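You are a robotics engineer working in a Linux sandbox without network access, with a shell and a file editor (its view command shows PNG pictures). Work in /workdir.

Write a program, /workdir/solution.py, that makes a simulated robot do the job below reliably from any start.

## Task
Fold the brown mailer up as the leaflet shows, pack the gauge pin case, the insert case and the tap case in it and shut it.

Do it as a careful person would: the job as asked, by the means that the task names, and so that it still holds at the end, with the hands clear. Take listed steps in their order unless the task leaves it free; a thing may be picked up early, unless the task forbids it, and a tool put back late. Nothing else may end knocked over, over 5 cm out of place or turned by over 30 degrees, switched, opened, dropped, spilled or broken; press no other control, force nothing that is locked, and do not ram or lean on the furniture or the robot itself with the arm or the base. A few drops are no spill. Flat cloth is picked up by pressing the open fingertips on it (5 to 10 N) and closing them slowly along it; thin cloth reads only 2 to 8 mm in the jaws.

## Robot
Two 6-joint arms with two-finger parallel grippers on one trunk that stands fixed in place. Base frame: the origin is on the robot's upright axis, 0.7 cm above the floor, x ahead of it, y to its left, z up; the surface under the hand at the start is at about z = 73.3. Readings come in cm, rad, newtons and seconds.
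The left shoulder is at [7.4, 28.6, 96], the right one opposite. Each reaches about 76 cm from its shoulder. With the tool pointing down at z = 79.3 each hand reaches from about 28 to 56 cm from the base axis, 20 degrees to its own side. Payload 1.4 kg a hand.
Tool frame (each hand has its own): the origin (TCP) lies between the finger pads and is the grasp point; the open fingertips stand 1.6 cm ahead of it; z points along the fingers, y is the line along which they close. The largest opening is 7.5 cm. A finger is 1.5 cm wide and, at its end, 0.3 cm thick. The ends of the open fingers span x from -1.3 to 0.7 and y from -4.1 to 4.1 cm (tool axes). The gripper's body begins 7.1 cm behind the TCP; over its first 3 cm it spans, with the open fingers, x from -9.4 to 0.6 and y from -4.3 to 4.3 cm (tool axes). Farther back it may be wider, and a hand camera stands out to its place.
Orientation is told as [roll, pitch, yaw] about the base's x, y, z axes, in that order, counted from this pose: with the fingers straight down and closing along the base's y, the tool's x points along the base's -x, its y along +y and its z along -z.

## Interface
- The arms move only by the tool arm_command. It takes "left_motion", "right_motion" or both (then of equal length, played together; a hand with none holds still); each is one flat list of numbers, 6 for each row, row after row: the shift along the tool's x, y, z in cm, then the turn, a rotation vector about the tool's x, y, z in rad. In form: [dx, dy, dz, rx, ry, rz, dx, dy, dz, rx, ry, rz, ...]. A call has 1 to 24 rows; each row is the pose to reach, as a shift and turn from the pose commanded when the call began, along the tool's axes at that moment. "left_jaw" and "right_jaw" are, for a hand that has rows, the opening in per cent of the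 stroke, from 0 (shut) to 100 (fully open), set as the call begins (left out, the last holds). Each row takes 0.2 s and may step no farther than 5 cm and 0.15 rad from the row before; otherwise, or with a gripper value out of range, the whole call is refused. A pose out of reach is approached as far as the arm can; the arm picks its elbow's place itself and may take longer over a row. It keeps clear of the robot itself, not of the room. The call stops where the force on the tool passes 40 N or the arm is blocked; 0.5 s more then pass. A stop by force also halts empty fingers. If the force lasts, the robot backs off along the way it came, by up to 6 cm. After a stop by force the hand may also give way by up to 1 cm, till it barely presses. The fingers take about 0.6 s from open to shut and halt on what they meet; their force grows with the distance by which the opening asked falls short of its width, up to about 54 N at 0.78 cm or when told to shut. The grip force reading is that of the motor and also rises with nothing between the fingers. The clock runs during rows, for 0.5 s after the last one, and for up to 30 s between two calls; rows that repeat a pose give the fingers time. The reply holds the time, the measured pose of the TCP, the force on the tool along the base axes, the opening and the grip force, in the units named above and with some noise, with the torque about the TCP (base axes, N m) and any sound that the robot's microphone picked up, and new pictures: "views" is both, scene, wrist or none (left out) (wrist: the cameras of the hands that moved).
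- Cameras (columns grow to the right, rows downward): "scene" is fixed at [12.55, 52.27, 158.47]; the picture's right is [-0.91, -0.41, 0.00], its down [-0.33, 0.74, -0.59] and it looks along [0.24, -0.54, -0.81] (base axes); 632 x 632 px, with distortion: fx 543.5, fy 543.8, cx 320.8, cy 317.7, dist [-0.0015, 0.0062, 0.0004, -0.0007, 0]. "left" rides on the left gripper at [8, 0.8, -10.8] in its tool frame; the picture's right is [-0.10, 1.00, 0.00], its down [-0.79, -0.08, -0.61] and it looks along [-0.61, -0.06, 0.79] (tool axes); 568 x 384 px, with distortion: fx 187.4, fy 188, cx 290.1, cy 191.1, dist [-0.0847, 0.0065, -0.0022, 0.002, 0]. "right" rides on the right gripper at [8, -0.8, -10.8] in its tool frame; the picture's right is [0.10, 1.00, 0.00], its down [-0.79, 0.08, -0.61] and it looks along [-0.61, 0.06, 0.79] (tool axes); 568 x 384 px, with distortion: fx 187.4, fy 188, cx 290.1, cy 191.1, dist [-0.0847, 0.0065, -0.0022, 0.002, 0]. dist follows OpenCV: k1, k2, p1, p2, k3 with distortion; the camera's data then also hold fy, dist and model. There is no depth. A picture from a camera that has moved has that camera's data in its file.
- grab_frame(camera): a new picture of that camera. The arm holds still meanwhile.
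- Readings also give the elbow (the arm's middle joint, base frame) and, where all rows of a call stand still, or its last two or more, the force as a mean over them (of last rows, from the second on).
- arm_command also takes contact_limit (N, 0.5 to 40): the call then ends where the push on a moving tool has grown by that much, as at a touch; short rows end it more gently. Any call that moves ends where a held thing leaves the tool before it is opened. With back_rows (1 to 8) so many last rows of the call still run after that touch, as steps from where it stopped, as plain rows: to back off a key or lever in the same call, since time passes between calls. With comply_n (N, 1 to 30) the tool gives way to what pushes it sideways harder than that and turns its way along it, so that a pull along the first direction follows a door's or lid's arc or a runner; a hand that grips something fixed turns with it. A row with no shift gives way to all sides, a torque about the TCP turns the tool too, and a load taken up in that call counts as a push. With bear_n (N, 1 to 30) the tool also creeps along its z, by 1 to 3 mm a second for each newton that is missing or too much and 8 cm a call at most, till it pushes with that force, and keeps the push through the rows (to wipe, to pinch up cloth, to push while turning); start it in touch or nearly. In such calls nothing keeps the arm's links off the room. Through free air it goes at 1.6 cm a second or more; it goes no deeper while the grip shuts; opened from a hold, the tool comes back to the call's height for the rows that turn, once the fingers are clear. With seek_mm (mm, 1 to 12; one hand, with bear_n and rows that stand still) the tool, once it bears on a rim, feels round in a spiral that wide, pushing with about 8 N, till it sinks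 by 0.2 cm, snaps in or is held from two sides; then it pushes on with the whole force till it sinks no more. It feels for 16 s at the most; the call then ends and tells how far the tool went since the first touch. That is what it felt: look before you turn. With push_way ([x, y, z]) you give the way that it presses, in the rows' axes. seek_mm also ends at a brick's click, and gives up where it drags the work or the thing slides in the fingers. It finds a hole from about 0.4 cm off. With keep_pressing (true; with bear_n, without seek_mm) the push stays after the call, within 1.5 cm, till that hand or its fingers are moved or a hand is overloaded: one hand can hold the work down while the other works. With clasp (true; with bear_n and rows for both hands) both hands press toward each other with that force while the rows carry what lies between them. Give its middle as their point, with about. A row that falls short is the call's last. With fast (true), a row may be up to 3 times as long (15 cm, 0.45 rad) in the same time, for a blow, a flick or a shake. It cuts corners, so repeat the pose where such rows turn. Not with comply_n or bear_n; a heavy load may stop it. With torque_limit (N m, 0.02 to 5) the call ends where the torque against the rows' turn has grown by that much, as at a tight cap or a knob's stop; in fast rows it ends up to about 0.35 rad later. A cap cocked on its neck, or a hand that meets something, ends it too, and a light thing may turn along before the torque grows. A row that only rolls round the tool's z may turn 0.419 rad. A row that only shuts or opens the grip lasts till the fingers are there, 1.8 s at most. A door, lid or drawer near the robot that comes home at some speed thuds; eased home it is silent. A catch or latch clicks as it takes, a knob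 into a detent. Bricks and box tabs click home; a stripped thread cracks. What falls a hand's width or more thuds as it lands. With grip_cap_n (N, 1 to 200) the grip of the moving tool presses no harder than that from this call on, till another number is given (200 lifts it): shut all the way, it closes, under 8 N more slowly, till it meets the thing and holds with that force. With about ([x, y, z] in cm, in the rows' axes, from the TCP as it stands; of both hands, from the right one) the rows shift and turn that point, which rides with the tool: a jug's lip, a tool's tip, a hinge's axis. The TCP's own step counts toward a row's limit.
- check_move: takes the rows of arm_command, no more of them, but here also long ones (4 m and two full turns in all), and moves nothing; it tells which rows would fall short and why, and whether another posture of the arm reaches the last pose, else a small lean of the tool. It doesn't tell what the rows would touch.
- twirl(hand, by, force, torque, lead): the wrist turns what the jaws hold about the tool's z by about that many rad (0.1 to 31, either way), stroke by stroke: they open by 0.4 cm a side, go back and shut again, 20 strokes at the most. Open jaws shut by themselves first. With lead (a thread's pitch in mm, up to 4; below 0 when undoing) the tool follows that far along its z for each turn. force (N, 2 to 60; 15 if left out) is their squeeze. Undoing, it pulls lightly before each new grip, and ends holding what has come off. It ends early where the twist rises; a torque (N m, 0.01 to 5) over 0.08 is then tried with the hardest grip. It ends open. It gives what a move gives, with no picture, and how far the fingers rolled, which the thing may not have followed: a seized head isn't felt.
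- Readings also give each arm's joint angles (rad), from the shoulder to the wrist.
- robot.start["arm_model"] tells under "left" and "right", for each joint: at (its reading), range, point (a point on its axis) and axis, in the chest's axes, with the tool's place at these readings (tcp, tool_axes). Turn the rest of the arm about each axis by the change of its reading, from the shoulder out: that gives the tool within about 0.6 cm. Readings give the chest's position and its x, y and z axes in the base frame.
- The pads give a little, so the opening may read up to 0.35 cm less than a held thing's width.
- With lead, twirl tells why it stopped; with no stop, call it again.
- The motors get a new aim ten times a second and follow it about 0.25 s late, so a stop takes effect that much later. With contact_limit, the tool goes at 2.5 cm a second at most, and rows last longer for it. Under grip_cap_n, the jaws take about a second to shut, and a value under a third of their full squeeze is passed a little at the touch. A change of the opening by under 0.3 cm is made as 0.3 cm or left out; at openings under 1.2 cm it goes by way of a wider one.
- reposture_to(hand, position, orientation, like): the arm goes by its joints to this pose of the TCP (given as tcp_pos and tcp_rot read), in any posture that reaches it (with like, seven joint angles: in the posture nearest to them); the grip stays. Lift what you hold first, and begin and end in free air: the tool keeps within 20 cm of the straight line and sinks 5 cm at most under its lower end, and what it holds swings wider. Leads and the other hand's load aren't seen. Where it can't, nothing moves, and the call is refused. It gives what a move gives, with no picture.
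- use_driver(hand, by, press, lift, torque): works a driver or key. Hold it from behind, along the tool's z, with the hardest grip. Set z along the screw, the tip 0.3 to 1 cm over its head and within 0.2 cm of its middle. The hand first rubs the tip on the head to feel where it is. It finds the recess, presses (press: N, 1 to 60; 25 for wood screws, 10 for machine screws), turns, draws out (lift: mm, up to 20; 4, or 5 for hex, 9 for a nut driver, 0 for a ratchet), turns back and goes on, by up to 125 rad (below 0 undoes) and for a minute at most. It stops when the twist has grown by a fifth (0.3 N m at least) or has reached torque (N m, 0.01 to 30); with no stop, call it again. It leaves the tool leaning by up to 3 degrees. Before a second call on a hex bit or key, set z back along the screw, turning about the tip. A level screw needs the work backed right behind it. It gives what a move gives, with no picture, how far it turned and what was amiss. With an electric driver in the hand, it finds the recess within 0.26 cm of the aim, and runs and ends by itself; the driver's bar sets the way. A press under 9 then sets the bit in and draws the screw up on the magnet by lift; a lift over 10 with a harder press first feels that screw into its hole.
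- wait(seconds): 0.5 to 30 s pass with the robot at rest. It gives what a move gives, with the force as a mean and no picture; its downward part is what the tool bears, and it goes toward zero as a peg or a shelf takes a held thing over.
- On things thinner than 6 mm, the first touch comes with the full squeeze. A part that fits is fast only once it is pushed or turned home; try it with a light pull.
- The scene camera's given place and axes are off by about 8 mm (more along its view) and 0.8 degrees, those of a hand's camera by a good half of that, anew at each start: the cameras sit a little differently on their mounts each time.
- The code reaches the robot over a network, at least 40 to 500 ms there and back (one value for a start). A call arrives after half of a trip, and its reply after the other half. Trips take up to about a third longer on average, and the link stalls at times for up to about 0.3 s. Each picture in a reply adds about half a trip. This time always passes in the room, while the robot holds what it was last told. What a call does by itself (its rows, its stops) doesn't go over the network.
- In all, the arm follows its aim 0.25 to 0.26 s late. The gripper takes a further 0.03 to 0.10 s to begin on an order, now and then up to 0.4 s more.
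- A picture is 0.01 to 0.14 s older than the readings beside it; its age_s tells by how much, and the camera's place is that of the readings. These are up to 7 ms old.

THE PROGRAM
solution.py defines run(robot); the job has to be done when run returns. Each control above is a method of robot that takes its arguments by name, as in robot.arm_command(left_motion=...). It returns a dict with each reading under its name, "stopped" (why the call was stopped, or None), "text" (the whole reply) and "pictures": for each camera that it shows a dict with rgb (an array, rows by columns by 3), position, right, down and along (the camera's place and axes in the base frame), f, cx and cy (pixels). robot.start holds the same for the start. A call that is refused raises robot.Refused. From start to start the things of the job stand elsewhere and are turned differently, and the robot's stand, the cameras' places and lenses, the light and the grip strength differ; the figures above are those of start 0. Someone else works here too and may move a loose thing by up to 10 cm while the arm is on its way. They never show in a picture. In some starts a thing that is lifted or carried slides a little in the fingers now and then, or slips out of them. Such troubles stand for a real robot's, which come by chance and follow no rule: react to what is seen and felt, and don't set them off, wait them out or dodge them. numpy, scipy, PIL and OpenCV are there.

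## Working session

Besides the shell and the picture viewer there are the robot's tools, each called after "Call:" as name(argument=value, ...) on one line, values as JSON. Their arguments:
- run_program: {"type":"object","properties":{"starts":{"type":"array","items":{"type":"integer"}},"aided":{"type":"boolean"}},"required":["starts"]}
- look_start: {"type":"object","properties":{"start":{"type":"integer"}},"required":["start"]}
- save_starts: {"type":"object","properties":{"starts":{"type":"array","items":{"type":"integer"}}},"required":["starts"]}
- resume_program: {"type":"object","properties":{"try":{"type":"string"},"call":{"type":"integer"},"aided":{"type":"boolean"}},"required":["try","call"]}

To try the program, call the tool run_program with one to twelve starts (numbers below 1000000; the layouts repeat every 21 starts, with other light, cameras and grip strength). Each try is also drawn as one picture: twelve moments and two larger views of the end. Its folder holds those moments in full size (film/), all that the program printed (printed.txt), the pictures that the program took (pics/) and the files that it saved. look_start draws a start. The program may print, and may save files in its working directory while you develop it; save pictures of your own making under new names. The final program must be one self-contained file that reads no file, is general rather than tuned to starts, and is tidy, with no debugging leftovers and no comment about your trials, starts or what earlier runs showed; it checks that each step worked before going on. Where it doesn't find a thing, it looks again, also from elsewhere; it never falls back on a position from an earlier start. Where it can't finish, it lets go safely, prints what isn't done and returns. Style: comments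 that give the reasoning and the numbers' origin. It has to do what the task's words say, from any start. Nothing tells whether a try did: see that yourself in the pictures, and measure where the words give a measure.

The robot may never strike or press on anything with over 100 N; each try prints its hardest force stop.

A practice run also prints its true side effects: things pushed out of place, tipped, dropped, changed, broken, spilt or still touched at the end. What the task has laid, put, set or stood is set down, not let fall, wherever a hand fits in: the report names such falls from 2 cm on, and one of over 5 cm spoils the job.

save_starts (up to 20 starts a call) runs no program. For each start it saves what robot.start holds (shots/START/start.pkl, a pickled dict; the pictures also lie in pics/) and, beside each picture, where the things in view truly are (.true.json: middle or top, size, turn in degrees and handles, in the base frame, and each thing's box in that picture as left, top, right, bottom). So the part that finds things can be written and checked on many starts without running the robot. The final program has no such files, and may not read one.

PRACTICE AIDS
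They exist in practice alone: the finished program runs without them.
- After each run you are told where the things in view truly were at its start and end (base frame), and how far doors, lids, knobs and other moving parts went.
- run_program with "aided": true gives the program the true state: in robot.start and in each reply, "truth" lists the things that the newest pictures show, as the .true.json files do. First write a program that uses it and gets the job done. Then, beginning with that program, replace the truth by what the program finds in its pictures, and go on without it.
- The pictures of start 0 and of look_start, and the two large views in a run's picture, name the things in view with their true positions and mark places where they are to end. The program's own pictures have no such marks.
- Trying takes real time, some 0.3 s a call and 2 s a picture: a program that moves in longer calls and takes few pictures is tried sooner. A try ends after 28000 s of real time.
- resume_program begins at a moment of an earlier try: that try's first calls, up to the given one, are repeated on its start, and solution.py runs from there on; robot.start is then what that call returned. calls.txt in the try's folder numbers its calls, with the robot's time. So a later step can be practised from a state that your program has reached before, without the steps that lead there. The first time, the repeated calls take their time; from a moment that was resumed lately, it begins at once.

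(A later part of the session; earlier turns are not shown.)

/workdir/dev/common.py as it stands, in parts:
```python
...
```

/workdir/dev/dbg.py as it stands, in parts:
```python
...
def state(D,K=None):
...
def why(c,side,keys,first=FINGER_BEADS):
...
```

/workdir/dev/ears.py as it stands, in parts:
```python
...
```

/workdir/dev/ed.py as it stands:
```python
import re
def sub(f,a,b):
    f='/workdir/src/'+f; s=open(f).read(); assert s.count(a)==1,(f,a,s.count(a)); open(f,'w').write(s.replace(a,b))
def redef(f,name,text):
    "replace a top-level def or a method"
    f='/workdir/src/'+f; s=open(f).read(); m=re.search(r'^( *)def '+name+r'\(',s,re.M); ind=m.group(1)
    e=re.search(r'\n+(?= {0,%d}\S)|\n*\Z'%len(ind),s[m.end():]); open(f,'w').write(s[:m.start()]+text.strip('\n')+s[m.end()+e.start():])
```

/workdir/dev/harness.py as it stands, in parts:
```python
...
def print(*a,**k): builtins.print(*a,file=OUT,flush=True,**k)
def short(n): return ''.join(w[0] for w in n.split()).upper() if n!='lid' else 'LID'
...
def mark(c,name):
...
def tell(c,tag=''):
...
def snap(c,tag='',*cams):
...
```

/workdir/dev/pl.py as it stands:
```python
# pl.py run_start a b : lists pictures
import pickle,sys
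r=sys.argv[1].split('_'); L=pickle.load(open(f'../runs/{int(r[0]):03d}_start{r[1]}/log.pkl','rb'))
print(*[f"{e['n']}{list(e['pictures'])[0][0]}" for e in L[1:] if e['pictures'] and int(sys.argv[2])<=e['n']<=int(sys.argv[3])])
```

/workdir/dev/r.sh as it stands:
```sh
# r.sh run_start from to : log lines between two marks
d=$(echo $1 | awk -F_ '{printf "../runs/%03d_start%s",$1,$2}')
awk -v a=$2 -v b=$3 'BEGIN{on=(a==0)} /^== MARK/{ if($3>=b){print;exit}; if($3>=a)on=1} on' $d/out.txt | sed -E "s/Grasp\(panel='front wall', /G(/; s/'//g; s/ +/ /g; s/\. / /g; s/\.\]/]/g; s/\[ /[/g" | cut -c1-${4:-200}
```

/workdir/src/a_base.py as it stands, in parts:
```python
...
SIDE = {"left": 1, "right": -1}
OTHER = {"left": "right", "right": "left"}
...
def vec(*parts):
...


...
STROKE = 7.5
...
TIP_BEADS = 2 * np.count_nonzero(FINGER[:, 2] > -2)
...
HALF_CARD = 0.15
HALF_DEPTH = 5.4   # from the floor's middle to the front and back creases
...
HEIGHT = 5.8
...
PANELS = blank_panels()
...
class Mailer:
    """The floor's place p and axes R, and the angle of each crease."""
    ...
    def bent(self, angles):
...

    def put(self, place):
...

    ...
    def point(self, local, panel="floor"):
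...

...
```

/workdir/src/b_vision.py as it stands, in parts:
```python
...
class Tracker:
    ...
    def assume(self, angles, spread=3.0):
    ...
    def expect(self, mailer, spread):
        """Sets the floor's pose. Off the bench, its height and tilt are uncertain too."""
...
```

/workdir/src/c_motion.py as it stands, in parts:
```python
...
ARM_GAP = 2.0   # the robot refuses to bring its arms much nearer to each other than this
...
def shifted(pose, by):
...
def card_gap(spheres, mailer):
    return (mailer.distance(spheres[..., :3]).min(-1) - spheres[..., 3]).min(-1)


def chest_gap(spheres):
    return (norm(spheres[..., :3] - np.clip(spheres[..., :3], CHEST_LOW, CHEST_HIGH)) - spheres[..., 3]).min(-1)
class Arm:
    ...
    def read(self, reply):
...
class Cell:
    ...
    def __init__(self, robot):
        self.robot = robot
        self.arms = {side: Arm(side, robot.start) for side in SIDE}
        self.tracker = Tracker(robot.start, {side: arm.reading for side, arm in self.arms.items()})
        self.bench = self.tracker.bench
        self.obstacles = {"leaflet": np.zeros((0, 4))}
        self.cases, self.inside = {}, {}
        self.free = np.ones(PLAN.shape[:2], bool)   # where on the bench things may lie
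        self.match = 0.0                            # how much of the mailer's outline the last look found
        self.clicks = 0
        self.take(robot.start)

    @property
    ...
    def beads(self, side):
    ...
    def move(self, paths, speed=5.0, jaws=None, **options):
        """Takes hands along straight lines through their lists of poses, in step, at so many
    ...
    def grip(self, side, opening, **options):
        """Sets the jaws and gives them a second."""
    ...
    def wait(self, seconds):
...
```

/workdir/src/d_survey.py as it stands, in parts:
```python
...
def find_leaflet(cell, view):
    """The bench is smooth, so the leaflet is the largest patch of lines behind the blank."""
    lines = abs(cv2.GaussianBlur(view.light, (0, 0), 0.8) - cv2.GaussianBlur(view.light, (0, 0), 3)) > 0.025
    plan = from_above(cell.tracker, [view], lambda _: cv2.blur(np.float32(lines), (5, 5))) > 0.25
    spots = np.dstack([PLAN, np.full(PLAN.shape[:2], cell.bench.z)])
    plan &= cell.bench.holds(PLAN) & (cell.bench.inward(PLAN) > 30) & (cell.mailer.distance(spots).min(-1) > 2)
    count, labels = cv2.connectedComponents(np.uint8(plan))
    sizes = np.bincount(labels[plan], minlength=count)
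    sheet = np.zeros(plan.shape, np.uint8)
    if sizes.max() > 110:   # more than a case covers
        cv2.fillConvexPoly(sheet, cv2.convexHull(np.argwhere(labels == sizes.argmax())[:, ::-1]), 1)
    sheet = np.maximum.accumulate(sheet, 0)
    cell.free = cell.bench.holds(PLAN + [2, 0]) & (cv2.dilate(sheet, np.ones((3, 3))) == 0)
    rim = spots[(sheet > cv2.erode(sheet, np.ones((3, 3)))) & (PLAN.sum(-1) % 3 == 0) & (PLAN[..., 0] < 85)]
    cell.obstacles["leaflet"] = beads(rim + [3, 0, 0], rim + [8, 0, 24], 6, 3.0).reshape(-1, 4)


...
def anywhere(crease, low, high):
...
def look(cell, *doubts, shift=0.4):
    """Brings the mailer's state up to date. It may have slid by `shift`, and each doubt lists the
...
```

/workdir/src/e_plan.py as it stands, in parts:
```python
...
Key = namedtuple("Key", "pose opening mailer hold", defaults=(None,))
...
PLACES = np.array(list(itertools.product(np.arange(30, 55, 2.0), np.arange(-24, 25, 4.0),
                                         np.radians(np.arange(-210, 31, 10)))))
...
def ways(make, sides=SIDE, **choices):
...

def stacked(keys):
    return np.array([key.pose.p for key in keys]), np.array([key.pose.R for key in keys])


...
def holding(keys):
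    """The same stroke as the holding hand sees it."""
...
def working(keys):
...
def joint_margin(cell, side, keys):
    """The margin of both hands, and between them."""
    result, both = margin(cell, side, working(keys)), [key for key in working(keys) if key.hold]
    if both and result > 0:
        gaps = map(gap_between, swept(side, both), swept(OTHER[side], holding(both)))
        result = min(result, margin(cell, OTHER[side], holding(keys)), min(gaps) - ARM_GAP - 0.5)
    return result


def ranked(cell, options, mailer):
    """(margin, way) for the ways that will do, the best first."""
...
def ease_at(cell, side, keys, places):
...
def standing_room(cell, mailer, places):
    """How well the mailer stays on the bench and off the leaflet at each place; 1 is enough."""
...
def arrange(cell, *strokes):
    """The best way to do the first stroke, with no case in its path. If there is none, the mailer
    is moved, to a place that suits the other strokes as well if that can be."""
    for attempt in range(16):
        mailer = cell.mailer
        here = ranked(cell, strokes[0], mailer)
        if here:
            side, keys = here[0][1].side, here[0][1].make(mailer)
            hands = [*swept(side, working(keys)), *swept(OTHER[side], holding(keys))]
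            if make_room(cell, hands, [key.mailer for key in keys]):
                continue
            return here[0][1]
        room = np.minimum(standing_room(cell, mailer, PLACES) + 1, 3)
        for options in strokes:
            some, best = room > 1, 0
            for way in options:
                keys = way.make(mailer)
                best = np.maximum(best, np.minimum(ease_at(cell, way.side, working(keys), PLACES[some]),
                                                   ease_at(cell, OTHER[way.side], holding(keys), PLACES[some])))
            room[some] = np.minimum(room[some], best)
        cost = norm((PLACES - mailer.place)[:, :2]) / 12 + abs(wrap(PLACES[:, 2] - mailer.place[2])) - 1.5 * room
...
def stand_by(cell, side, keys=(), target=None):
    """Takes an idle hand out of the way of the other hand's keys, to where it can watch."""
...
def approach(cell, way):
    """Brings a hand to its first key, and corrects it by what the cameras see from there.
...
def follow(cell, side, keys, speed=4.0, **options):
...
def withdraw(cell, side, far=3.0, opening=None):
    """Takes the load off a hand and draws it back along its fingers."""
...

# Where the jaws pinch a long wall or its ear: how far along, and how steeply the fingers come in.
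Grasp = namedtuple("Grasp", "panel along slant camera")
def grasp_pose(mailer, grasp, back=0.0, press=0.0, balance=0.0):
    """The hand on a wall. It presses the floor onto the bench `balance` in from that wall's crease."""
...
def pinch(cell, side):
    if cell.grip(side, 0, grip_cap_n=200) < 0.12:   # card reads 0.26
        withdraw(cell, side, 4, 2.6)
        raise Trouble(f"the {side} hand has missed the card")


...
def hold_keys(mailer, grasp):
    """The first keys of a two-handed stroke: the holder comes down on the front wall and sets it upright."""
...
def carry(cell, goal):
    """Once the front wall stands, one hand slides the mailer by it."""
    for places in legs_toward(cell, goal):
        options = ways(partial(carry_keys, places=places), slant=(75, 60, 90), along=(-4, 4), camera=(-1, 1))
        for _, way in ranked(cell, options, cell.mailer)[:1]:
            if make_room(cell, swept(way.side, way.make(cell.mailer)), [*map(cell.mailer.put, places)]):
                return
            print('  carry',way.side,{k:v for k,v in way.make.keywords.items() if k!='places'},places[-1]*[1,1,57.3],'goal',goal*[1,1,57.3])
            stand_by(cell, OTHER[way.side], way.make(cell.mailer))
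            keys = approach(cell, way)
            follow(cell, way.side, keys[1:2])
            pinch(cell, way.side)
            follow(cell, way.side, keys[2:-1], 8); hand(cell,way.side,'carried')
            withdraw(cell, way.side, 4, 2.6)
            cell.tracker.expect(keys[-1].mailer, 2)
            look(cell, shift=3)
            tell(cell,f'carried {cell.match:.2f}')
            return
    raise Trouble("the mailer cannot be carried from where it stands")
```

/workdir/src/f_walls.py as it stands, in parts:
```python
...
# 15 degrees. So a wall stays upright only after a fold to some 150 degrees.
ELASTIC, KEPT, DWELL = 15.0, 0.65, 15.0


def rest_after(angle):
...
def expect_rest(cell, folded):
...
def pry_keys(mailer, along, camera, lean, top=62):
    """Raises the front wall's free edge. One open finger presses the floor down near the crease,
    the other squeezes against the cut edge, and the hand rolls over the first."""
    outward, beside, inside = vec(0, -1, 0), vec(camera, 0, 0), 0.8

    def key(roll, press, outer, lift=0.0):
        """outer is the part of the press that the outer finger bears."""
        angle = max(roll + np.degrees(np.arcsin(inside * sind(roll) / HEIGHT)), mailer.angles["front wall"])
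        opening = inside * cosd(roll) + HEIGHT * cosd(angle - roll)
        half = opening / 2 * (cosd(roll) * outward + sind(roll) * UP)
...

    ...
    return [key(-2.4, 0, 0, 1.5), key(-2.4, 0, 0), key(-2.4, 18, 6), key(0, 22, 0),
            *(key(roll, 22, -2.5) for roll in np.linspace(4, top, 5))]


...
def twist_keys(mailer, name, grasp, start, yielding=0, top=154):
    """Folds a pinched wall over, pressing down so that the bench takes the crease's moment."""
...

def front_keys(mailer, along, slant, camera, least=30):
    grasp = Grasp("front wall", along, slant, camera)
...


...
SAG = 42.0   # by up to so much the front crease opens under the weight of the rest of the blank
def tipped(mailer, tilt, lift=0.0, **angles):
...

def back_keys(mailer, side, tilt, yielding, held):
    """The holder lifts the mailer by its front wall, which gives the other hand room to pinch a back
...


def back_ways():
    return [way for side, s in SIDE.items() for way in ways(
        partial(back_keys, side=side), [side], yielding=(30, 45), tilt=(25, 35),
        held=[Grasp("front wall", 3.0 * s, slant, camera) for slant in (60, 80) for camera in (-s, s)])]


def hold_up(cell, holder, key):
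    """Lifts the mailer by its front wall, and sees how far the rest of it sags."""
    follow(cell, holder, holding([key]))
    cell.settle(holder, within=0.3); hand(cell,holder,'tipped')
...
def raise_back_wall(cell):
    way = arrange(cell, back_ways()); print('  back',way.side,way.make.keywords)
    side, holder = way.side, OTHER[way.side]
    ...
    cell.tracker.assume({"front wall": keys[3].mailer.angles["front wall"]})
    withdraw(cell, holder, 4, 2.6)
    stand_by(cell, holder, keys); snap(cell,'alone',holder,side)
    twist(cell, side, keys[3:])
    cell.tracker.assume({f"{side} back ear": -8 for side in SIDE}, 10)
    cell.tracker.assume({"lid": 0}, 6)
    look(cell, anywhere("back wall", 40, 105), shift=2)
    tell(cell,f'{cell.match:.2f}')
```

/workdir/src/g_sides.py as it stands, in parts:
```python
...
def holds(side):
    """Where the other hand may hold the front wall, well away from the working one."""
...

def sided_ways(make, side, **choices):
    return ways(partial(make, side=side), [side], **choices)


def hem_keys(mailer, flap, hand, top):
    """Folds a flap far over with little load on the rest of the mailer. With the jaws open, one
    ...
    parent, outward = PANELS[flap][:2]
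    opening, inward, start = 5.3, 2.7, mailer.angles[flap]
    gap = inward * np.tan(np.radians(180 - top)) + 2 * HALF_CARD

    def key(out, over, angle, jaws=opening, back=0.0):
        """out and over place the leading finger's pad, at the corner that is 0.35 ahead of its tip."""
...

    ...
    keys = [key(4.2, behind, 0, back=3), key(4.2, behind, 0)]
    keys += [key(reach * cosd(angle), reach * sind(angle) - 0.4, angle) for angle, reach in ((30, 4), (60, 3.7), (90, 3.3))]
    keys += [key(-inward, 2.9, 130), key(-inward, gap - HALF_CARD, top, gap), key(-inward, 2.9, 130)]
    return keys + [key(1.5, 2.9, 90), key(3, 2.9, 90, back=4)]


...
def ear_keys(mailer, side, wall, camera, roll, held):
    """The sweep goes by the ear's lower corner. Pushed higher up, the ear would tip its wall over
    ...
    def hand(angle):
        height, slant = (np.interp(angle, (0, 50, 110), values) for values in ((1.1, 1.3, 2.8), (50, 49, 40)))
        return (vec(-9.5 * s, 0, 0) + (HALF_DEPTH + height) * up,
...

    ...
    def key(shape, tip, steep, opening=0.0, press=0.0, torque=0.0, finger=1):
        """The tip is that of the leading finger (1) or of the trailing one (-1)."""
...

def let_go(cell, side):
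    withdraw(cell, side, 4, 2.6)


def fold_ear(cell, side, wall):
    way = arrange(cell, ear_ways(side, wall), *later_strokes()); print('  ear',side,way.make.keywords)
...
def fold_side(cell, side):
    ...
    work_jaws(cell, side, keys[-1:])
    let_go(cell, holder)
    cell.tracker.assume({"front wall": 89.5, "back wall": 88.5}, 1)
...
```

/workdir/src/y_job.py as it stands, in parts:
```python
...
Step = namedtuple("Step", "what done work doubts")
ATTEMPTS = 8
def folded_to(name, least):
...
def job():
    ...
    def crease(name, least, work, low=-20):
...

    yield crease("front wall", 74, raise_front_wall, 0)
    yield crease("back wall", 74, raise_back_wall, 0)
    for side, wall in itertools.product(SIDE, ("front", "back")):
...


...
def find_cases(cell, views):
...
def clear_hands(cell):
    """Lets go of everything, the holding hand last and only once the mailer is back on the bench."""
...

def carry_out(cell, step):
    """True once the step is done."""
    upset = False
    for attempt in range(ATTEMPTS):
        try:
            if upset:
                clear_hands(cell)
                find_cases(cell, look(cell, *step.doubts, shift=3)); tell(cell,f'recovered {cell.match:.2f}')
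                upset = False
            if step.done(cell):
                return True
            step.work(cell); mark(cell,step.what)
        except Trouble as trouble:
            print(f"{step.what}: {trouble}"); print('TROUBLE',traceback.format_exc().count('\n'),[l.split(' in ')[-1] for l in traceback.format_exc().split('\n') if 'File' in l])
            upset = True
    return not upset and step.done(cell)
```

```bash
cd /workdir/dev; cat > t.py <<'EOF'
exec(open('ed.py').read())
redef('f_walls.py','pry','''
def pry(cell):
    way = arrange(cell, ways(pry_keys, lean=(12, 0), along=(-5, 5), camera=(-1, 1)), front_ways()); print('  pry',way.side,way.make.keywords)
    side = way.side
    stand_by(cell, OTHER[side], way.make(cell.mailer))
    keys = approach(cell, way)
    follow(cell, side, keys[1:3]); hand(cell,side,'press')
    cell.grip(side, 0, grip_cap_n=16); hand(cell,side,f'squeeze {cell.reply[side+"_grasp_force"]}')
    # The pause after each step lets the jaws take up their slack.
    for reached in range(3, len(keys)):
        follow(cell, side, [keys[reached]], 6); hand(cell,side,'roll')
        if cell.arms[side].opening < HEIGHT - 1.3:   # the edge has slipped out
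            break
    else:
        cell.wait(DWELL)
    # Rolled back this far, the outer finger lets the wall spring back without pressing it down.
    cell.move({side: [shifted(keys[max(reached - 3, 3)].pose, 0)]}, 8, {side: STROKE})
    withdraw(cell, side, 3)
    expect_rest(cell, keys[reached].mailer)
    look(cell, anywhere("front wall", 0, 60), shift=2); tell(cell,f'{cell.match:.2f}')
''')
sub('f_walls.py','np.linspace(4, top, 5))]','np.linspace(4, top, 7))]')
redef('f_walls.py','front_keys','''
def fold_keys(mailer, name, grasp, opening, yielding=0, least=30):
    """The hand clears the bench from `least` degrees on. A wall that is lower is scooped up by its edge."""
    angle, edge = mailer.angles[name], PANELS[name].outward * (HALF_DEPTH + HEIGHT)
    shape = mailer.bent({name: max(angle, least)})
    lower = (mailer.point(edge, name) - shape.point(edge, name)) * (angle > PRIED - 5)
    keys = [Key(shifted(grasp_pose(shape, grasp, back), lower * (back > 0)), opening, shape) for back in (2 * opening, 2, 0)]
    return keys + twist_keys(mailer, name, grasp, shape.angles[name], yielding)


def front_ways():
    grasps = [Grasp("front wall", along, slant, camera) for slant in (75, 60, 90, 45) for along in (-5, 5) for camera in (-1, 1)]
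    return ways(partial(fold_keys, name="front wall", opening=2.0), grasp=grasps)
''')
redef('f_walls.py','twist','''
def twist(cell, side, wall, keys):
    follow(cell, side, keys[:-2], 6)
    cell.wait(DWELL); hand(cell,side,'top'); snap(cell,'top',OTHER[side])
    cell.move({side: [shifted(key.pose, 0) for key in (keys[-4], keys[-2])]}, 7)
    let_go(cell, side)
    cell.tracker.expect(keys[-1].mailer, 2)
    expect_rest(cell, keys[-3].mailer)
    cell.tracker.assume({f"{end} {wall} ear": -12 for end in SIDE}, 10)   # the side walls have bent them back
    cell.tracker.assume({"lid": 0}, 6)
    look(cell, anywhere(wall + " wall", 10, 105), shift=2); tell(cell,f'{cell.match:.2f}')
''')
redef('f_walls.py','raise_front_wall','''
def fold_wall(cell, wall, options):
    way = arrange(cell, options); print('  fold',way.side,way.make.keywords)
    stand_by(cell, OTHER[way.side], way.make(cell.mailer))
    keys = approach(cell, way)
    follow(cell, way.side, keys[1:3]); hand(cell,way.side,'in')
    pinch(cell, way.side)
    twist(cell, way.side, wall, keys[3:])
''')
sub('f_walls.py','ELASTIC, KEPT, DWELL = 15.0, 0.65, 15.0\n','ELASTIC, KEPT, DWELL = 15.0, 0.65, 15.0\nPRIED = 16.0   # from this angle on a finger gets under a wall\'s edge\n')
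redef('f_walls.py','back_keys','''
def ear_grasp(side):
    """The lid leaves nothing but an ear to take the back wall by. It may yield at the end of the fold."""
    return Grasp(side + " back ear", -12.5 * SIDE[side], 42, -SIDE[side])


def back_keys(mailer, side, shift, yielding, tilt, held):
    """The holder lifts the mailer by its front wall, which gives the other hand room to pinch the ear.
    On the way it may shift it toward the lid, to where the flat blank would not have had room."""
    grasp, rest = ear_grasp(side), mailer.angles["back wall"]
    there = Mailer(mailer.point(shift * vec(0.6 * SIDE[side], 0.8, 0)), mailer.R, mailer.angles)
    shown = tipped(there, tilt - rest, 5, front=mailer.angles["front wall"] - SAG)
    down = tipped(there, 45 - rest, front=min(85 - rest, mailer.angles["front wall"]) + DOWN * (shift > 0))
    keys = [Key(grasp_pose(shape, grasp, back), opening, shape, grasp_pose(shape, held))
            for shape, back, opening in ((shown, 8, 3.5), (shown, 0, 3.5), (down, 0, 0.3))]
    for share in (0.3, 0.6, 0.85):
        shape = tipped(there, (45 - rest) * (1 - share), back=rest + (60 - rest) * share)
        keys.append(Key(grasp_pose(shape, grasp, 0, 1.5, 2 * HALF_DEPTH), 0.3, shape))
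    return hold_keys(mailer, held) + keys + twist_keys(there, "back wall", grasp, 60, yielding)
DOWN=20
''')
redef('f_walls.py','back_ways','''
def back_ways():
    options = []
    for (side, s), (shift, grasps) in itertools.product(SIDE.items(), (
            (0, ((3, 60, -1), (3, 60, 1), (3, 80, -1), (3, 80, 1))), (7, ((3, 60, 1), (3, 80, -1), (5.5, 110, -1))))):
        held = [Grasp("front wall", along * s, slant, camera * s) for along, slant, camera in grasps]
        options += sided_ways(partial(back_keys, shift=shift), side, yielding=(30, 45), tilt=(25, 35), held=held)
    return options
''')
sub('f_walls.py','''    way = arrange(cell, back_ways());''','''    if cell.mailer.angles["back wall"] > 50:   # then its ears are within reach as it stands
        return fold_wall(cell, "back", [way for side in SIDE for way in ways(
            partial(fold_keys, name="back wall", grasp=ear_grasp(side), opening=3.5), [side], yielding=(30, 45))])
    way = arrange(cell, back_ways());''')
sub('f_walls.py','''    twist(cell, side, keys[3:])
    cell.tracker.assume({f"{side} back ear": -8 for side in SIDE}, 10)
    cell.tracker.assume({"lid": 0}, 6)
    look(cell, anywhere("back wall", 40, 105), shift=2)
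    tell(cell,f'{cell.match:.2f}')
''','''    twist(cell, side, "back", keys[3:])
''')
sub('f_walls.py','withdraw(cell, holder, 4, 2.6)','let_go(cell, holder)')
sub('g_sides.py','''def sided_ways(make, side, **choices):
    return ways(partial(make, side=side), [side], **choices)


''','')
sub('g_sides.py','''def let_go(cell, side):
    withdraw(cell, side, 4, 2.6)


''','')
sub('e_plan.py','def stacked(keys):','''def sided_ways(make, side, **choices):
    return ways(partial(make, side=side), [side], **choices)


def stacked(keys):''')
sub('e_plan.py','# Where the jaws pinch a long wall','''def let_go(cell, side):
    withdraw(cell, side, 4, 2.6)


# Where the jaws pinch a long wall''')
sub('e_plan.py','''        withdraw(cell, side, 4, 2.6)
        raise''','''        let_go(cell, side)
        raise''')
sub('e_plan.py','withdraw(cell, way.side, 4, 2.6)','let_go(cell, way.side)')
sub('e_plan.py','"""The margin of both hands, and between them."""','"""The margin of both hands, between them, and between the mailer and the leaflet."""')
sub('e_plan.py','''min(gaps) - ARM_GAP - 0.5)
''','''min(gaps) - ARM_GAP - 0.5)
    if result > 0:
        gaps = [card_gap(cell.obstacles["leaflet"], key.mailer) for key in keys]
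        result = min(result, 1.5 + min(gaps) - min(gaps[0], 0.5))
''')
sub('c_motion.py','.min(-1) - spheres[..., 3]).min(-1)\n\n\ndef chest_gap','.min(-1) - spheres[..., 3]).min(-1, initial=99)\n\n\ndef chest_gap')
sub('d_survey.py','''    cell.obstacles["leaflet"] = beads(rim + [3, 0, 0], rim + [8, 0, 24], 6, 3.0)''','''    # It leans back by some 30 degrees; the beads stand a little steeper than that.
    cell.obstacles["leaflet"] = beads(rim + [3, 0, 0], rim + [14, 0, 24], 6, 3.0)''')
sub('e_plan.py','''            side, keys = here[0][1].side, here[0][1].make(mailer)
''','''            way = here[cell.failures // 2 % len(here)][1]   # each way gets two tries
            side, keys = way.side, way.make(mailer)
''')
sub('e_plan.py','            return here[0][1]\n','            return way\n')
sub('c_motion.py','        self.clicks = 0\n','        self.clicks = 0\n        self.failures = 0                           # of the step in hand\n')
sub('y_job.py','''    yield crease("front wall", 74, raise_front_wall, 0)
''','''    yield Step("pry the front wall up", folded_to("front wall", PRIED), pry, [anywhere("front wall", 0, 60)])
    yield crease("front wall", 74, partial(fold_wall, wall="front", options=front_ways()), 0)
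''')
redef('y_job.py','carry_out','''
def carry_out(cell, step):
    """True once the step is done. After a try that seems to have failed the hands stand back,
    and everything is looked at afresh."""
    for cell.failures in range(ATTEMPTS):
        try:
            if cell.failures:
                clear_hands(cell)
                find_cases(cell, look(cell, *step.doubts, shift=3)); tell(cell,f'recovered {cell.match:.2f}')
            if not step.done(cell):
                step.work(cell); mark(cell,step.what)
            if step.done(cell):
                return True
        except Trouble as trouble:
            print(f"{step.what}: {trouble}"); print('TROUBLE',traceback.format_exc().count('\\n'),[l.split(' in ')[-1] for l in traceback.format_exc().split('\\n') if 'File' in l])
    return False
''')
EOF
python3 t.py; cat > t.py <<'EOF'
exec(open('dbg.py').read())
c=state('49_7',99); c.failures=0
print(c.mailer.place*[1,1,57.3], c.obstacles['leaflet'][:,0].min()-3)
L=c.obstacles['leaflet'].reshape(-1,6,4); L[:,:,0]+=np.linspace(0,6,6)
def scan(options):
    mailer=c.mailer; t=time.time()
    room = np.minimum(standing_room(c, mailer, PLACES) + 1, 3); some=np.where(room>1.2)[0]
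    for way in options:
        keys=way.make(mailer)
        e=np.minimum(ease_at(c, way.side, working(keys), PLACES[some]),ease_at(c, OTHER[way.side], holding(keys), PLACES[some]))
        ks=some[e>1.2]; m=np.array([joint_margin(c,way.side,way.make(mailer.put(PLACES[k]))) for k in ks])
        if len(ks): print(way.side,{k:(tuple(v[1:]) if isinstance(v,tuple) else v) for k,v in way.make.keywords.items() if k!='side'},len(ks),(m>1.3).sum(),m.max().round(1),(PLACES[ks[m.argmax()]]*[1,1,57.3]).round())
    print(time.time()-t)
for DOWN in (20,0): print(DOWN); scan(back_ways())
EOF
python3 t.py
```

```text
[  39.62   18.27 -171.58] 62.0
20
left {'shift': 7, 'yielding': 30, 'tilt': 25, 'held': (3, 80, -1)} 24 8 2.4 [ 40. -24. -40.]
left {'shift': 7, 'yielding': 30, 'tilt': 25, 'held': (5.5, 110, -1)} 26 20 2.6 [ 38. -24. -50.]
left {'shift': 7, 'yielding': 30, 'tilt': 35, 'held': (3, 80, -1)} 13 2 2.4 [ 40. -24. -40.]
left {'shift': 7, 'yielding': 30, 'tilt': 35, 'held': (5.5, 110, -1)} 23 18 2.0 [ 36. -16. -60.]
left {'shift': 7, 'yielding': 45, 'tilt': 25, 'held': (3, 80, -1)} 39 13 2.6 [ 36. -24. -40.]
left {'shift': 7, 'yielding': 45, 'tilt': 25, 'held': (5.5, 110, -1)} 60 44 2.6 [ 36. -24. -40.]
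left {'shift': 7, 'yielding': 45, 'tilt': 35, 'held': (3, 80, -1)} 17 5 2.6 [ 38. -24. -40.]
left {'shift': 7, 'yielding': 45, 'tilt': 35, 'held': (5.5, 110, -1)} 53 36 2.6 [ 36.  -4. -40.]
right {'shift': 7, 'yielding': 30, 'tilt': 25, 'held': (-3, 80, 1)} 21 6 2.1 [  38.   24. -140.]
right {'shift': 7, 'yielding': 30, 'tilt': 25, 'held': (-5.5, 110, 1)} 20 10 2.1 [  38.   24. -140.]
right {'shift': 7, 'yielding': 30, 'tilt': 35, 'held': (-3, 80, 1)} 8 3 2.1 [  38.   24. -140.]
right {'shift': 7, 'yielding': 30, 'tilt': 35, 'held': (-5.5, 110, 1)} 19 8 1.8 [  38.   20. -140.]
right {'shift': 7, 'yielding': 45, 'tilt': 25, 'held': (-3, 80, 1)} 37 11 2.6 [  36.   24. -140.]
right {'shift': 7, 'yielding': 45, 'tilt': 25, 'held': (-5.5, 110, 1)} 55 31 2.6 [  36.   24. -140.]
right {'shift': 7, 'yielding': 45, 'tilt': 35, 'held': (-3, 80, 1)} 12 6 2.4 [  36.   24. -140.]
right {'shift': 7, 'yielding': 45, 'tilt': 35, 'held': (-5.5, 110, 1)} 51 23 2.4 [  36.   12. -130.]
31.512122631072998
0
left {'shift': 7, 'yielding': 30, 'tilt': 25, 'held': (3, 80, -1)} 24 8 2.4 [ 40. -24. -40.]
left {'shift': 7, 'yielding': 30, 'tilt': 25, 'held': (5.5, 110, -1)} 26 20 2.6 [ 38. -24. -50.]
left {'shift': 7, 'yielding': 30, 'tilt': 35, 'held': (3, 80, -1)} 13 2 2.4 [ 40. -24. -40.]
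left {'shift': 7, 'yielding': 30, 'tilt': 35, 'held': (5.5, 110, -1)} 23 18 2.0 [ 36. -16. -60.]
left {'shift': 7, 'yielding': 45, 'tilt': 25, 'held': (3, 80, -1)} 39 13 2.6 [ 36. -24. -40.]
left {'shift': 7, 'yielding': 45, 'tilt': 25, 'held': (5.5, 110, -1)} 60 44 2.6 [ 36. -24. -40.]
left {'shift': 7, 'yielding': 45, 'tilt': 35, 'held': (3, 80, -1)} 17 5 2.6 [ 38. -24. -40.]
left {'shift': 7, 'yielding': 45, 'tilt': 35, 'held': (5.5, 110, -1)} 53 36 2.6 [ 36.  -4. -40.]
right {'shift': 7, 'yielding': 30, 'tilt': 25, 'held': (-3, 80, 1)} 21 6 2.1 [  38.   24. -140.]
right {'shift': 7, 'yielding': 30, 'tilt': 25, 'held': (-5.5, 110, 1)} 20 10 2.1 [  38.   24. -140.]
right {'shift': 7, 'yielding': 30, 'tilt': 35, 'held': (-3, 80, 1)} 8 3 2.1 [  38.   24. -140.]
right {'shift': 7, 'yielding': 30, 'tilt': 35, 'held': (-5.5, 110, 1)} 19 8 1.8 [  38.   20. -140.]
right {'shift': 7, 'yielding': 45, 'tilt': 25, 'held': (-3, 80, 1)} 37 11 2.6 [  36.   24. -140.]
right {'shift': 7, 'yielding': 45, 'tilt': 25, 'held': (-5.5, 110, 1)} 55 31 2.6 [  36.   24. -140.]
right {'shift': 7, 'yielding': 45, 'tilt': 35, 'held': (-3, 80, 1)} 12 6 2.4 [  36.   24. -140.]
right {'shift': 7, 'yielding': 45, 'tilt': 35, 'held': (-5.5, 110, 1)} 51 23 2.4 [  36.   12. -130.]
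27.320124864578247
```

```bash
cd /workdir/dev; cat > t2.py <<'EOF'
exec(open('ed.py').read())
sub('f_walls.py',' + DOWN * (shift > 0)','')
sub('f_walls.py','\nDOWN=20','')
sub('f_walls.py','(7, ((3, 60, 1), (3, 80, -1), (5.5, 110, -1)))','(7, ((3, 80, -1), (5.5, 110, -1)))')
EOF
python3 t2.py; sed -i 's/^for DOWN.*/for d in (3,3): L[:,:,0]-=d; scan([w for w in back_ways() if w.make.keywords["shift"] and w.make.keywords["tilt"]==25])/' t.py; python3 t.py; python3 ears.py 49 | head -40
```

```text
[  39.62   18.27 -171.58] 62.0
left {'shift': 7, 'yielding': 30, 'tilt': 25, 'held': (3, 80, -1)} 4 2 1.5 [ 38. -24. -40.]
left {'shift': 7, 'yielding': 30, 'tilt': 25, 'held': (5.5, 110, -1)} 6 5 1.6 [ 36. -24. -50.]
left {'shift': 7, 'yielding': 45, 'tilt': 25, 'held': (3, 80, -1)} 15 5 2.6 [ 36. -24. -40.]
left {'shift': 7, 'yielding': 45, 'tilt': 25, 'held': (5.5, 110, -1)} 28 17 2.6 [ 36. -24. -40.]
right {'shift': 7, 'yielding': 45, 'tilt': 25, 'held': (-3, 80, 1)} 11 3 1.5 [  36.   16. -140.]
right {'shift': 7, 'yielding': 45, 'tilt': 25, 'held': (-5.5, 110, 1)} 21 8 2.6 [  34.    4. -130.]
2.904263973236084
right {'shift': 7, 'yielding': 45, 'tilt': 25, 'held': (-5.5, 110, 1)} 1 0 -1.6 [  36.   -4. -140.]
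0.42673277854919434
049_start0 LFE cam-1, h60 err [0.1 0.1 0.2] F [-3. -4. 2.] 145 88/85 FW90/90 BW84/84 @232
049_start0 LBE cam1, h60 err [ 0. -0. 0.1] F [-0. -6. 4.] 151 90/90 FW89/89 BW85/85 @274
049_start0 RFE cam1, h60 err [-0. -0.2 0.1] F [3. 1. 5.] 144 79/85 FW91/91 BW83/84 @348
049_start0 RBE cam1, h60 err [-0.1 0.1 0.2] F [-1. -3. -0.] 146 81/87 FW89/89 BW79/84 @399
049_start11 LFE cam1, h60 err [0.1 0. 0.2] F [-2. 0. 3.] 152 82/91 FW88/88 BW84/84 @298
049_start11 LBE cam1, h60 err [-0.1 0.1 -0.1] F [ 1. -8. 3.] 144 88/84 FW90/90 BW81/81 @370
049_start11 RFE cam-1, h60 err [0.1 0.2 0.1] F [ 2. -2. 3.] 152 64/91 FW92/91 BW81/81 @411
049_start11 RFE cam-1, h60 err [ 0.1 -0. -0.1] F [ 2. -2. 2.] 156 76/93 FW91/91 BW81/81 @446
049_start11 RBE cam1, h60 @['car
049_start11 RBE cam1, h60 err [-0.1 -0.2 0. ] F [-0. 2. -1.] 142 82/85 FW91/90 BW80/82 @520
049_start5 LFE cam-1, h60 err [-1.7 -0.9 -1.1] F [-4. -1. -3.] 33 32/33 FW87/88 BW83/83 @226
049_start5 LFE cam1, h60 err [-2. 1.1 -0.2] F [-10. 1. 8.] 115 62/68 FW90/91 BW81/81 @273
049_start5 LFE cam1, h60 err [-2.2 1.2 -0.4] F [-9. -1. 7.] 138 74/82 FW89/90 BW80/80 @318
049_start5 LBE cam1, h60 err [ 0. -0.1 -0.1] F [-2. -9. 3.] 150 91/90 FW91/91 BW76/76 @385
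049_start5 RFE cam-1, h60 err [ 0.1 -0.1 -0.1] F [ 2. -2. -3.] 154 85/92 FW90/90 BW76/76 @428
049_start5 RBE cam1, h60 err [-0.1 -0.2 -0.1] F [ 1. -5. 2.] 149 83/88 FW90/90 BW74/83 @476
```

```bash
cd /workdir/dev; cat > t.py <<'EOF'
exec(open('dbg.py').read())
c=state('49_5',226); c.failures=0
print(c.mailer.place*[1,1,57.3], {short(k):round(v) for k,v in c.mailer.angles.items() if abs(v)>2})
for cam in (1,-1):
    keys=working(ear_keys(c.mailer,'left','front',cam,0,holds('left')[0]))
    why(c,'left',keys,TIP_BEADS)
EOF
python3 t.py; sh r.sh 49_5 226 318 150 | grep -v '!!' | head -30; python3 pl.py 49_5 250 273
```

```text
[ 48.18  -0.61 -92.44] {'FW': 87, 'BW': 83, 'RFE': -20, 'RBE': -8, 'LFE': 32, 'LBE': -13}
 room [0.57 0.5  0.48 0.43 0.39 0.29 0.3  0.29 0.45 0.61] ease 2.936749721194818
   [ -1.  42. 116.  26.  50.  85.] 2.4 33 bench chest 12.9 leaf 37.4 other 17.7
   [  2.  45. 116.  19.  50.  89.] 0.1 33 bench chest 12.3 leaf 36.5 other 15.8
   [  3.  49. 108.  23.  49.  91.] 0.1 33 bench chest 11.8 leaf 33.5 other 15.2
   [  5.  51. 105.  23.  48.  93.] -0.2 33 left inner wall chest 11.5 leaf 32.0 other 14.0
   [  6.  51. 105.  20.  43.  96.] -0.4 33 left inner wall chest 11.4 leaf 31.7 other 13.3
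   [ 10.  52. 106.  14.  41. 101.] -0.4 33 left inner wall chest 11.3 leaf 31.5 other 11.5
   [ 10.  52. 104.  15.  41. 101.] -0.4 33 left inner wall chest 11.2 leaf 30.9 other 11.4
   [ 10.  52. 106.  14.  41. 101.] -0.4 33 left inner wall chest 11.3 leaf 31.5 other 11.5
   [  4.  52. 104.  22.  43.  92.] -0.4 33 left inner wall chest 11.4 leaf 31.9 other 14.8
   [ -2.  49. 102.  35.  43.  83.] 2.7 33 bench chest 11.8 leaf 33.6 other 19.4
 room [0.66 0.73 0.73 0.77 0.74 0.71 0.7  0.71 0.73 0.59] ease 5.913770626558601
   [ 10.  31. 117.  26.  50. -80.] 4.3 14 left front ear chest 14.3 leaf 37.4 other 15.2
   [ 13.  35. 118.  19.  51. -76.] 2.5 22 left front ear chest 13.9 leaf 36.7 other 14.0
   [ 13.  39. 109.  23.  50. -76.] -0.1 14 left front ear chest 13.2 leaf 33.8 other 13.4
   [ 14.  41. 106.  23.  49. -74.] -0.0 14 left front ear chest 13.0 leaf 32.6 other 12.1
   [ 15.  41. 106.  20.  45. -72.] 0.5 14 left front ear chest 13.0 leaf 32.6 other 10.9
   [ 18.  41. 106.  15.  42. -67.] 0.8 12 left front ear chest 13.0 leaf 32.8 other 8.7
   [ 18.  42. 105.  16.  42. -67.] -0.0 13 front wall chest 12.8 leaf 32.2 other 8.7
   [ 18.  41. 106.  15.  42. -67.] 0.8 12 left front ear chest 13.0 leaf 32.8 other 8.7
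   [ 13.  41. 106.  22.  44. -75.] 1.6 14 left front ear chest 13.0 leaf 32.6 other 12.3
   [  6.  37. 104.  34.  43. -84.] 5.8 54 bench chest 13.5 leaf 33.5 other 16.1
== MARK 226 fold the left front ear t 374.7 cpu 14
 ear left {wall: front, side: left, camera: 1, roll: 0, held: G(along=5.0, slant=60, camera=1)}
 263 l over at [-9.2 -4.1 2.6] err [-2 1.1 -0.2] [0 2 3] F [-10 1 8] T [22 136 37] w 5.28
 265 l squeezed at [-7.6 -4.2 2.9] err [-0.5 0.4 0.1] [1 1 1] F [-2 -5 4] T [7 33 7] w 1.98
 >> 266 squeezed [48.3 -0.3 73.5] -92 | 48.0 -1.1 73.6 -94.0 1 FW=89/91 BW=83/82 RFE=-20/-15 RBE=-8/-9 RLW=-0/-5? LFE=32/115 LBE=-13/-13
 >> 273 0.90 [48.1 -1.1 73.5] -93 | 47.9 -0.4 73.4 -93.0 0 FW=90/91 BW=81/81 RFE=-20/-15 RBE=-8/-9 RLW=-0/-5 LFE=62/68 LBE=-13/-13
== MARK 273 fold the left front ear t 440.9 cpu 16
 ear left {wall: front, side: left, camera: 1, roll: 0, held: G(along=5.0, slant=60, camera=1)}
 308 l over at [-9.4 -3.9 2.4] err [-2.2 1.2 -0.4] [0 3 3] F [-9 -1 7] T [3 82 39] w 5.28
 310 l squeezed at [-7.4 -4.5 2.9] err [-0.2 0 0.1] [1 0 -0] F [0 -5 3] T [4 12 7] w 2.01
 >> 311 squeezed [48.4 -0.9 73.5] -93 | 48.1 -0.8 73.5 -93.0 0 FW=89/90 BW=81/81 RFE=-19/-15 RBE=-8/-9 RLW=-0/-5? LFE=63/138 LBE=-13/-13
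 >> 318 0.91 [48.5 -1.1 73.5] -93 | 48.3 -0.4 73.4 -93.0 0 FW=89/90 BW=80/80 RFE=-19/-15 RBE=-8/-9 RLW=-0/-5 LFE=74/82 LBE=-13/-13
== MARK 318 fold the left front ear t 505.4 cpu 17
251l 252r 253s 266l 271l 272r 273s
```

```bash
cd /workdir/dev; cat > t2.py <<'EOF'
exec(open('ed.py').read())
sub('g_sides.py','((1.1, 1.3, 2.8), (50, 49, 40))','((1.2, 1.5, 3.1), (53, 52, 44))')
sub('g_sides.py','5.3, 2.7, mailer','5.3, 3.0, mailer')
sub('g_sides.py','''((30, 4), (60, 3.7), (90, 3.3))]
    keys += [key(-inward, 2.9, 130), key(-inward, gap - HALF_CARD, top, gap), key(-inward, 2.9, 130)]
    return keys + [key(1.5, 2.9, 90), key(3, 2.9, 90, back=4)]''','''((30, 4.2), (60, 4.2), (90, 4.1))]
    keys += [key(-2, 3.5, 120), key(-inward, 3, 130), key(-inward, gap - HALF_CARD, top, gap), key(-inward, 3, 130)]
    return keys + [key(1.5, 3, 90), key(3, 3, 90, back=4)]''')
EOF
python3 t2.py; python3 t.py | head -14; sh r.sh 49_0 596 760 170 | head -50
```

```text
[ 48.18  -0.61 -92.44] {'FW': 87, 'BW': 83, 'RFE': -20, 'RBE': -8, 'LFE': 32, 'LBE': -13}
 room [0.54 0.48 0.46 0.42 0.37 0.31 0.28 0.28 0.28 0.43 0.58] ease 2.7500975538917594
   [ -0.  40. 116.  26.  53.  87.] 3.2 33 bench chest 13.2 leaf 37.5 other 16.8
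   [  3.  44. 117.  19.  53.  91.] 0.8 33 bench chest 12.6 leaf 36.5 other 14.9
   [  4.  47. 108.  24.  52.  91.] 0.8 11 left front ear chest 12.0 leaf 33.5 other 14.5
   [  5.  49. 104.  25.  51.  94.] 0.7 33 left inner wall chest 11.7 leaf 31.8 other 13.3
   [  7.  50. 103.  23.  47.  96.] 0.6 33 left inner wall chest 11.6 leaf 31.1 other 12.3
   [  9.  50. 104.  19.  45. 100.] 0.6 33 left inner wall chest 11.6 leaf 31.2 other 11.1
   [ 11.  49. 106.  16.  45. 102.] 0.6 33 left inner wall chest 11.7 leaf 31.5 other 10.1
   [ 11.  50. 104.  17.  45. 102.] -0.0 12 left front ear chest 11.6 leaf 31.0 other 10.1
   [ 11.  49. 106.  16.  45. 102.] 0.6 33 left inner wall chest 11.7 leaf 31.5 other 10.1
   [  5.  50. 105.  24.  47.  94.] 0.6 33 left inner wall chest 11.7 leaf 32.0 other 13.9
   [ -1.  46. 102.  35.  47.  85.] 3.9 33 bench chest 12.2 leaf 33.6 other 18.4
 room [0.69 0.75 0.74 0.77 0.81 0.77 0.78 0.78 0.78 0.77 0.63] ease 6.271369745689713
== MARK 596 lock the right side wall t 881.6 cpu 33
 pack {name: gauge pin case, slant: 33, side: right, yaw: -90}
 pick gauge pin case right {slant: 33, flip: 3.141592653589793, tilt: 0, room: 2.6}
 cs 602 gauge 0.68 [34 -45.2] 152 | [36.5, -44.0, 74.2] 153.0 0
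 609 r gripped 15.9 at [36 -4.7 0.3] err [-0.1 0 -0.1] [-0 0 0] F [1 -0 3] T [-5 2 -3] w 4.38
 slid 11.448693013542405
 631 r down at [35.8 -0.9 1 ] err [0.5 0.8 0.7] [1 -1 -0] F [-1 -0 6] T [-20 -8 -8] w 4.35
 cs 636 gauge 0.64 [38.6 -45.6] 155 | [40.2, -44.1, 74.2] 156.0 0
== MARK 636 pack the gauge pin case t 941.5 cpu 34
 pack {name: gauge pin case, slant: 33, side: right, yaw: -90}
 pick gauge pin case right {slant: 33, flip: 3.141592653589793, tilt: 0, room: 2.6}
 cs 638 gauge 0.68 [37.8 -45.3] 155 | [40.2, -44.1, 74.2] 156.0 0
 645 r gripped 16.8 at [35.6 -1 0.4] err [0.2 0 0 ] [-0 -1 -0] F [1 -1 4] T [-3 10 0] w 4.38
 slid 6.660712440208563
 664 r down at [35.5 -1.7 0.5] err [0.1 0.1 0.1] [-0 -0 -0] F [0 -1 3] T [-9 -3 -3] w 4.38
 cs 669 gauge 0.65 [37.4 -45.1] 155 | [39.3, -43.7, 74.2] 156.0 0
== MARK 669 pack the gauge pin case t 985.0 cpu 35
 pack {name: gauge pin case, slant: 33, side: right, yaw: -90}
 pick gauge pin case right {slant: 33, flip: 3.141592653589793, tilt: 0, room: 2.6}
 cs 671 gauge 0.69 [37 -44.9] 155 | [39.3, -43.7, 74.2] 156.0 0
 676 r gripped 16.5 at [35.3 -1.9 0.3] err [0.1 -0.1 -0.1] [0 0 -0] F [-2 -0 3] T [-8 -8 -4] w 4.38
 slid 7.188609044141896
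 693 r down at [35.7 -1.1 1 ] err [0.3 0.7 0.6] [2 -1 0] F [-1 -0 5] T [0 -1 -8] w 4.35
 cs 698 gauge 0.65 [38.4 -45.5] 156 | [40.1, -44.0, 74.2] 157.0 0
== MARK 698 pack the gauge pin case t 1025.0 cpu 36
 pack {name: gauge pin case, slant: 33, side: right, yaw: -90}
 pick gauge pin case right {slant: 33, flip: 3.141592653589793, tilt: 0, room: 2.6}
 cs 700 gauge 0.69 [37.8 -45.3] 155 | [40.1, -44.0, 74.2] 157.0 0
 707 r gripped 16.6 at [35.5 -1.1 0.4] err [0 -0.1 -0 ] [0 0 -0] F [0 1 3] T [-13 -6 0] w 4.38
 slid 5.9962041331153415
 723 r down at [35.4 -1.9 0.4] err [0 -0.1 0.1] [-0 -0 -0] F [-0 -1 5] T [-15 -1 -6] w 4.38
 cs 728 gauge 0.66 [37.4 -45 ] 155 | [39.2, -43.6, 74.2] 156.0 0
== MARK 728 pack the gauge pin case t 1065.2 cpu 36
 pack {name: gauge pin case, slant: 33, side: right, yaw: -90}
 pick gauge pin case right {slant: 33, flip: 3.141592653589793, tilt: 0, room: 2.6}
 cs 730 gauge 0.68 [36.9 -44.7] 154 | [39.2, -43.6, 74.2] 156.0 0
 735 r gripped 16.4 at [35.1 -1.5 0.6] err [0 0.4 0.2] [1 0 -0] F [-0 0 3] T [-9 -7 -2] w 4.38
 slid 7.247777601172393
 750 r down at [35.5 -1.5 0.6] err [0.1 0.2 0.2] [0 -0 0] F [-0 1 4] T [-17 4 -3] w 4.38
 cs 755 gauge 0.67 [37.5 -44.9] 155 | [39.2, -43.5, 74.2] 156.0 0
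== MARK 755 pack the gauge pin case t 1103.4 cpu 37
 pack {name: gauge pin case, slant: 33, side: right, yaw: -90}
 pick gauge pin case right {slant: 33, flip: 3.141592653589793, tilt: 0, room: 2.6}
 cs 757 gauge 0.68 [37 -44.6] 155 | [39.2, -43.5, 74.2] 156.0 0
 760 r gripped 16.4 at [34.9 -1.6 0.6] err [0.1 0.2 0.2] [1 -0 0] F [-1 0 3] T [-2 3 2] w 4.38
 slid 7.349474241141507
 777 r down at [35.6 -1.6 0.8] err [0.2 0.2 0.5] [1 -1 0] F [-1 -1 6] T [-15 3 -8] w 4.38
 cs 782 gauge 0.65 [37.5 -45.1] 155 | [39.3, -43.7, 74.2] 156.0 0
== MARK 782 pack the gauge pin case t 1141.0 cpu 38
```

```bash
cd /workdir/dev; cat logs.py pics.py; python3 pl.py 49_0 609 670; python3 pl.py 49_5 662 1000; python3 pl.py 49_11 642 966; grep -h 'gripped\|slid' ../runs/049_start{5,11}/out.txt | cut -c1-40 | tr '\n' ' '
```

```text
exec(open('env.py').read())
import zlib,types
sys.modules['solmod']=types.ModuleType('solmod'); sys.modules['solmod'].Case=Case
def short(n): return ''.join(w[0] for w in n.split()).upper() if n!='lid' else 'LID'
def rundir(r):
    r=r.split('_'); return glob.glob(f'/workdir/runs/{int(r[0]):03d}_start'+(r[1] if r[1:] else '*'))[0]
def looks(run,least=3):
    """yields (call, tracker at the state before the look, views, truth)"""
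    d=rundir(run); L=pickle.load(open(d+'/log.pkl','rb')); M=pickle.load(open(d+'/marks.pkl','rb')); S=pickle.loads(zlib.decompress(M[min(M)]))
    T={}; grp=[]
    for e in L+[{}]:
        if 'x' in e: grp.append(e)
        elif grp:
            if len(grp)>=least:
                t=Tracker.__new__(Tracker); t.__dict__.update(S['tr']); t.bench=Bench(); t.bench.__dict__.update(S['bench']); g=grp[0]; t.x,t.P=g['x'].copy(),g['P'].copy(); t.refresh()
                t.posture={h:rq(g,h) for h in SIDE}; V=[]
                for g in grp[:3]: V+=mkviews(t,dict(g,pictures={n:dict(p,rgb=cv2.imdecode(p['rgb'],1)[...,::-1].copy()) for n,p in g['pictures'].items()}))
                yield grp[0]['n'],t,V,T
            grp=[]
        for x in e.get('truth') or []: T[x['name'].replace('brown mailer ','')]=dict(x,n=e.get('n',0))
# usage: pics.py run[_start] cols scale n n n ...  (call numbers; suffix o = overlay of the state believed after that look)
exec(open('env.py').read())
r=sys.argv[1].split('_'); d=glob.glob(f'../runs/{int(r[0]):03d}_start'+(r[1] if r[1:] else '*'))[0]; L=pickle.load(open(d+'/log.pkl','rb')); ims=[]; k=float(sys.argv[3])
for a in sys.argv[4:]:
    e=[e for e in L if e.get('n')==int(a)][0]
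    for n,p in e['pictures'].items():
        im=cv2.imdecode(p['rgb'],1)[...,::-1]; im=(255*(im/255)**.8).astype('uint8')
        for u,s in zip(*e.get('edges',((),()))): cv2.circle(im,tuple(np.round(u).astype(int)),0 if n=='scene' else 1,(255,0,0) if s else (0,0,255),-1)
        if n=='scene':
            v=View(n,{**p,'rgb':im}); x=e['x'][Tracker.AT['place']]; u=v.project(vec(x[0],x[1],79)); h=v.f[0]/norm(v.p-vec(x[0],x[1],79))*21; z=192/h
            im=cv2.warpAffine(im,np.array([[z,0,284-z*u[0]],[0,z,192-z*u[1]]]),(568,384),flags=cv2.INTER_CUBIC)
        im=cv2.resize(im,None,fx=k,fy=k,interpolation=cv2.INTER_AREA); cv2.putText(im,a+n[0],(3,14),0,.5,(255,255,0)); ims.append(im)
sheet(ims,int(sys.argv[2]))
610r 616l 617r 618s 627r 634l 635r 636s 638r 646r 650l 651r 652s 661r 667l 668r 669s
662s 668r 676r 683l 684r 685s 694r 701l 702r 703s 707r 715r 721l 722r 723s 734r 740l 741r 742s 745r 753r 758l 759r 760s 769r 777l 778r 779s 784r 791r 798l 799r 800s 808r 816l 817r 818s 821r 829r 836l 837r 838s 848r 852l 853r 854s 859l 860r 861s 869l 870r 871s 875l 883l 887l 888r 889s 894l 898l 899r 900s 904l 905r 906s 918l 919r 920s 924r 932r 936l 937r 938s 947r 951l 952r 953s 959l 962l 966l 977l 978r 979s 982l 983r 984s 987l 988r 989s 990l 991r 992s 993l 994r 995s 996l 997r 998s
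642s 648r 652r 658l 659r 660s 671r 678l 679r 680s 684r 692r 698l 699r 700s 710r 714l 715r 716s 724l 730l 736l 737r 738s 747l 751l 752r 753s 760r 763r 767r 769l 770r 771s 775l 783l 790l 791r 792s 798l 799r 800s 803l 804r 805s 808l 814l 818l 819r 820s 829l 833l 834r 835s 841r 846r 851l 852r 853s 862r 866l 867r 868s 873l 881l 887l 888r 889s 896l 900l 901r 902s 907r 910r 914l 915r 916s 926l 927r 928s 932r 940r 947l 948r 949s 960r 964l 965r 966s
    29 l gripped 17.1 at [-13.9 -15.7        49 r gripped 16.6 at [17.7 19.7  0.2     675 r gripped 16.1 at [35.1  1.1  0.   slid 9.966697570610801     714 r gripped 17.0 at [39.9  4.9  0.   slid 5.5491019166404225     752 r gripped 16.9 at [39.6  3.9  0.   slid 7.33784248457394     790 r gripped 16.6 at [39.   4.4  0.   slid 5.498638647068063     828 r gripped 16.9 at [39.4  4.6  0.   slid 3.2496102060436973     882 l gripped 16.4 at [-34.5  15.      slid 1.719596528700343     931 r gripped 16.8 at [48.1 11.   0.   slid 2.404111607546686     973 l gripped 0.1 at [-12.2  -8.2        221 l gripped 18.5 at [ -4.8 -22.        651 r gripped 17.9 at [37.1  7.2  0.   slid 10.591425194680548     691 r gripped 17.4 at [44.5 -4.   0.   slid 2.2720560232300953     729 l gripped 17.2 at [5.  0.2 1.5]    slid 1.907086368504433     782 l gripped 17.1 at [8.6 1.5 0.7]      813 l gripped 18.1 at [-40.7   6.4     slid 1.8882624096581064     845 r gripped 15.9 at [5.  0.4 1.3]    slid 4.108917264863145     880 l gripped 17.2 at [-45.8  21.8     slid 1.131040029708229     939 r gripped 16.1 at [23.4 23.4  0.   slid 0.7058372417553325 
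```

```bash
cd /workdir/dev; python3 pics.py 49_11 3 0.7 652 671 692 710 883 940; cp ../tmp/a.png ../tmp/b.png; python3 pics.py 49_11 3 0.7 652 671 881 896 940 960
```

```text
(no output)
```

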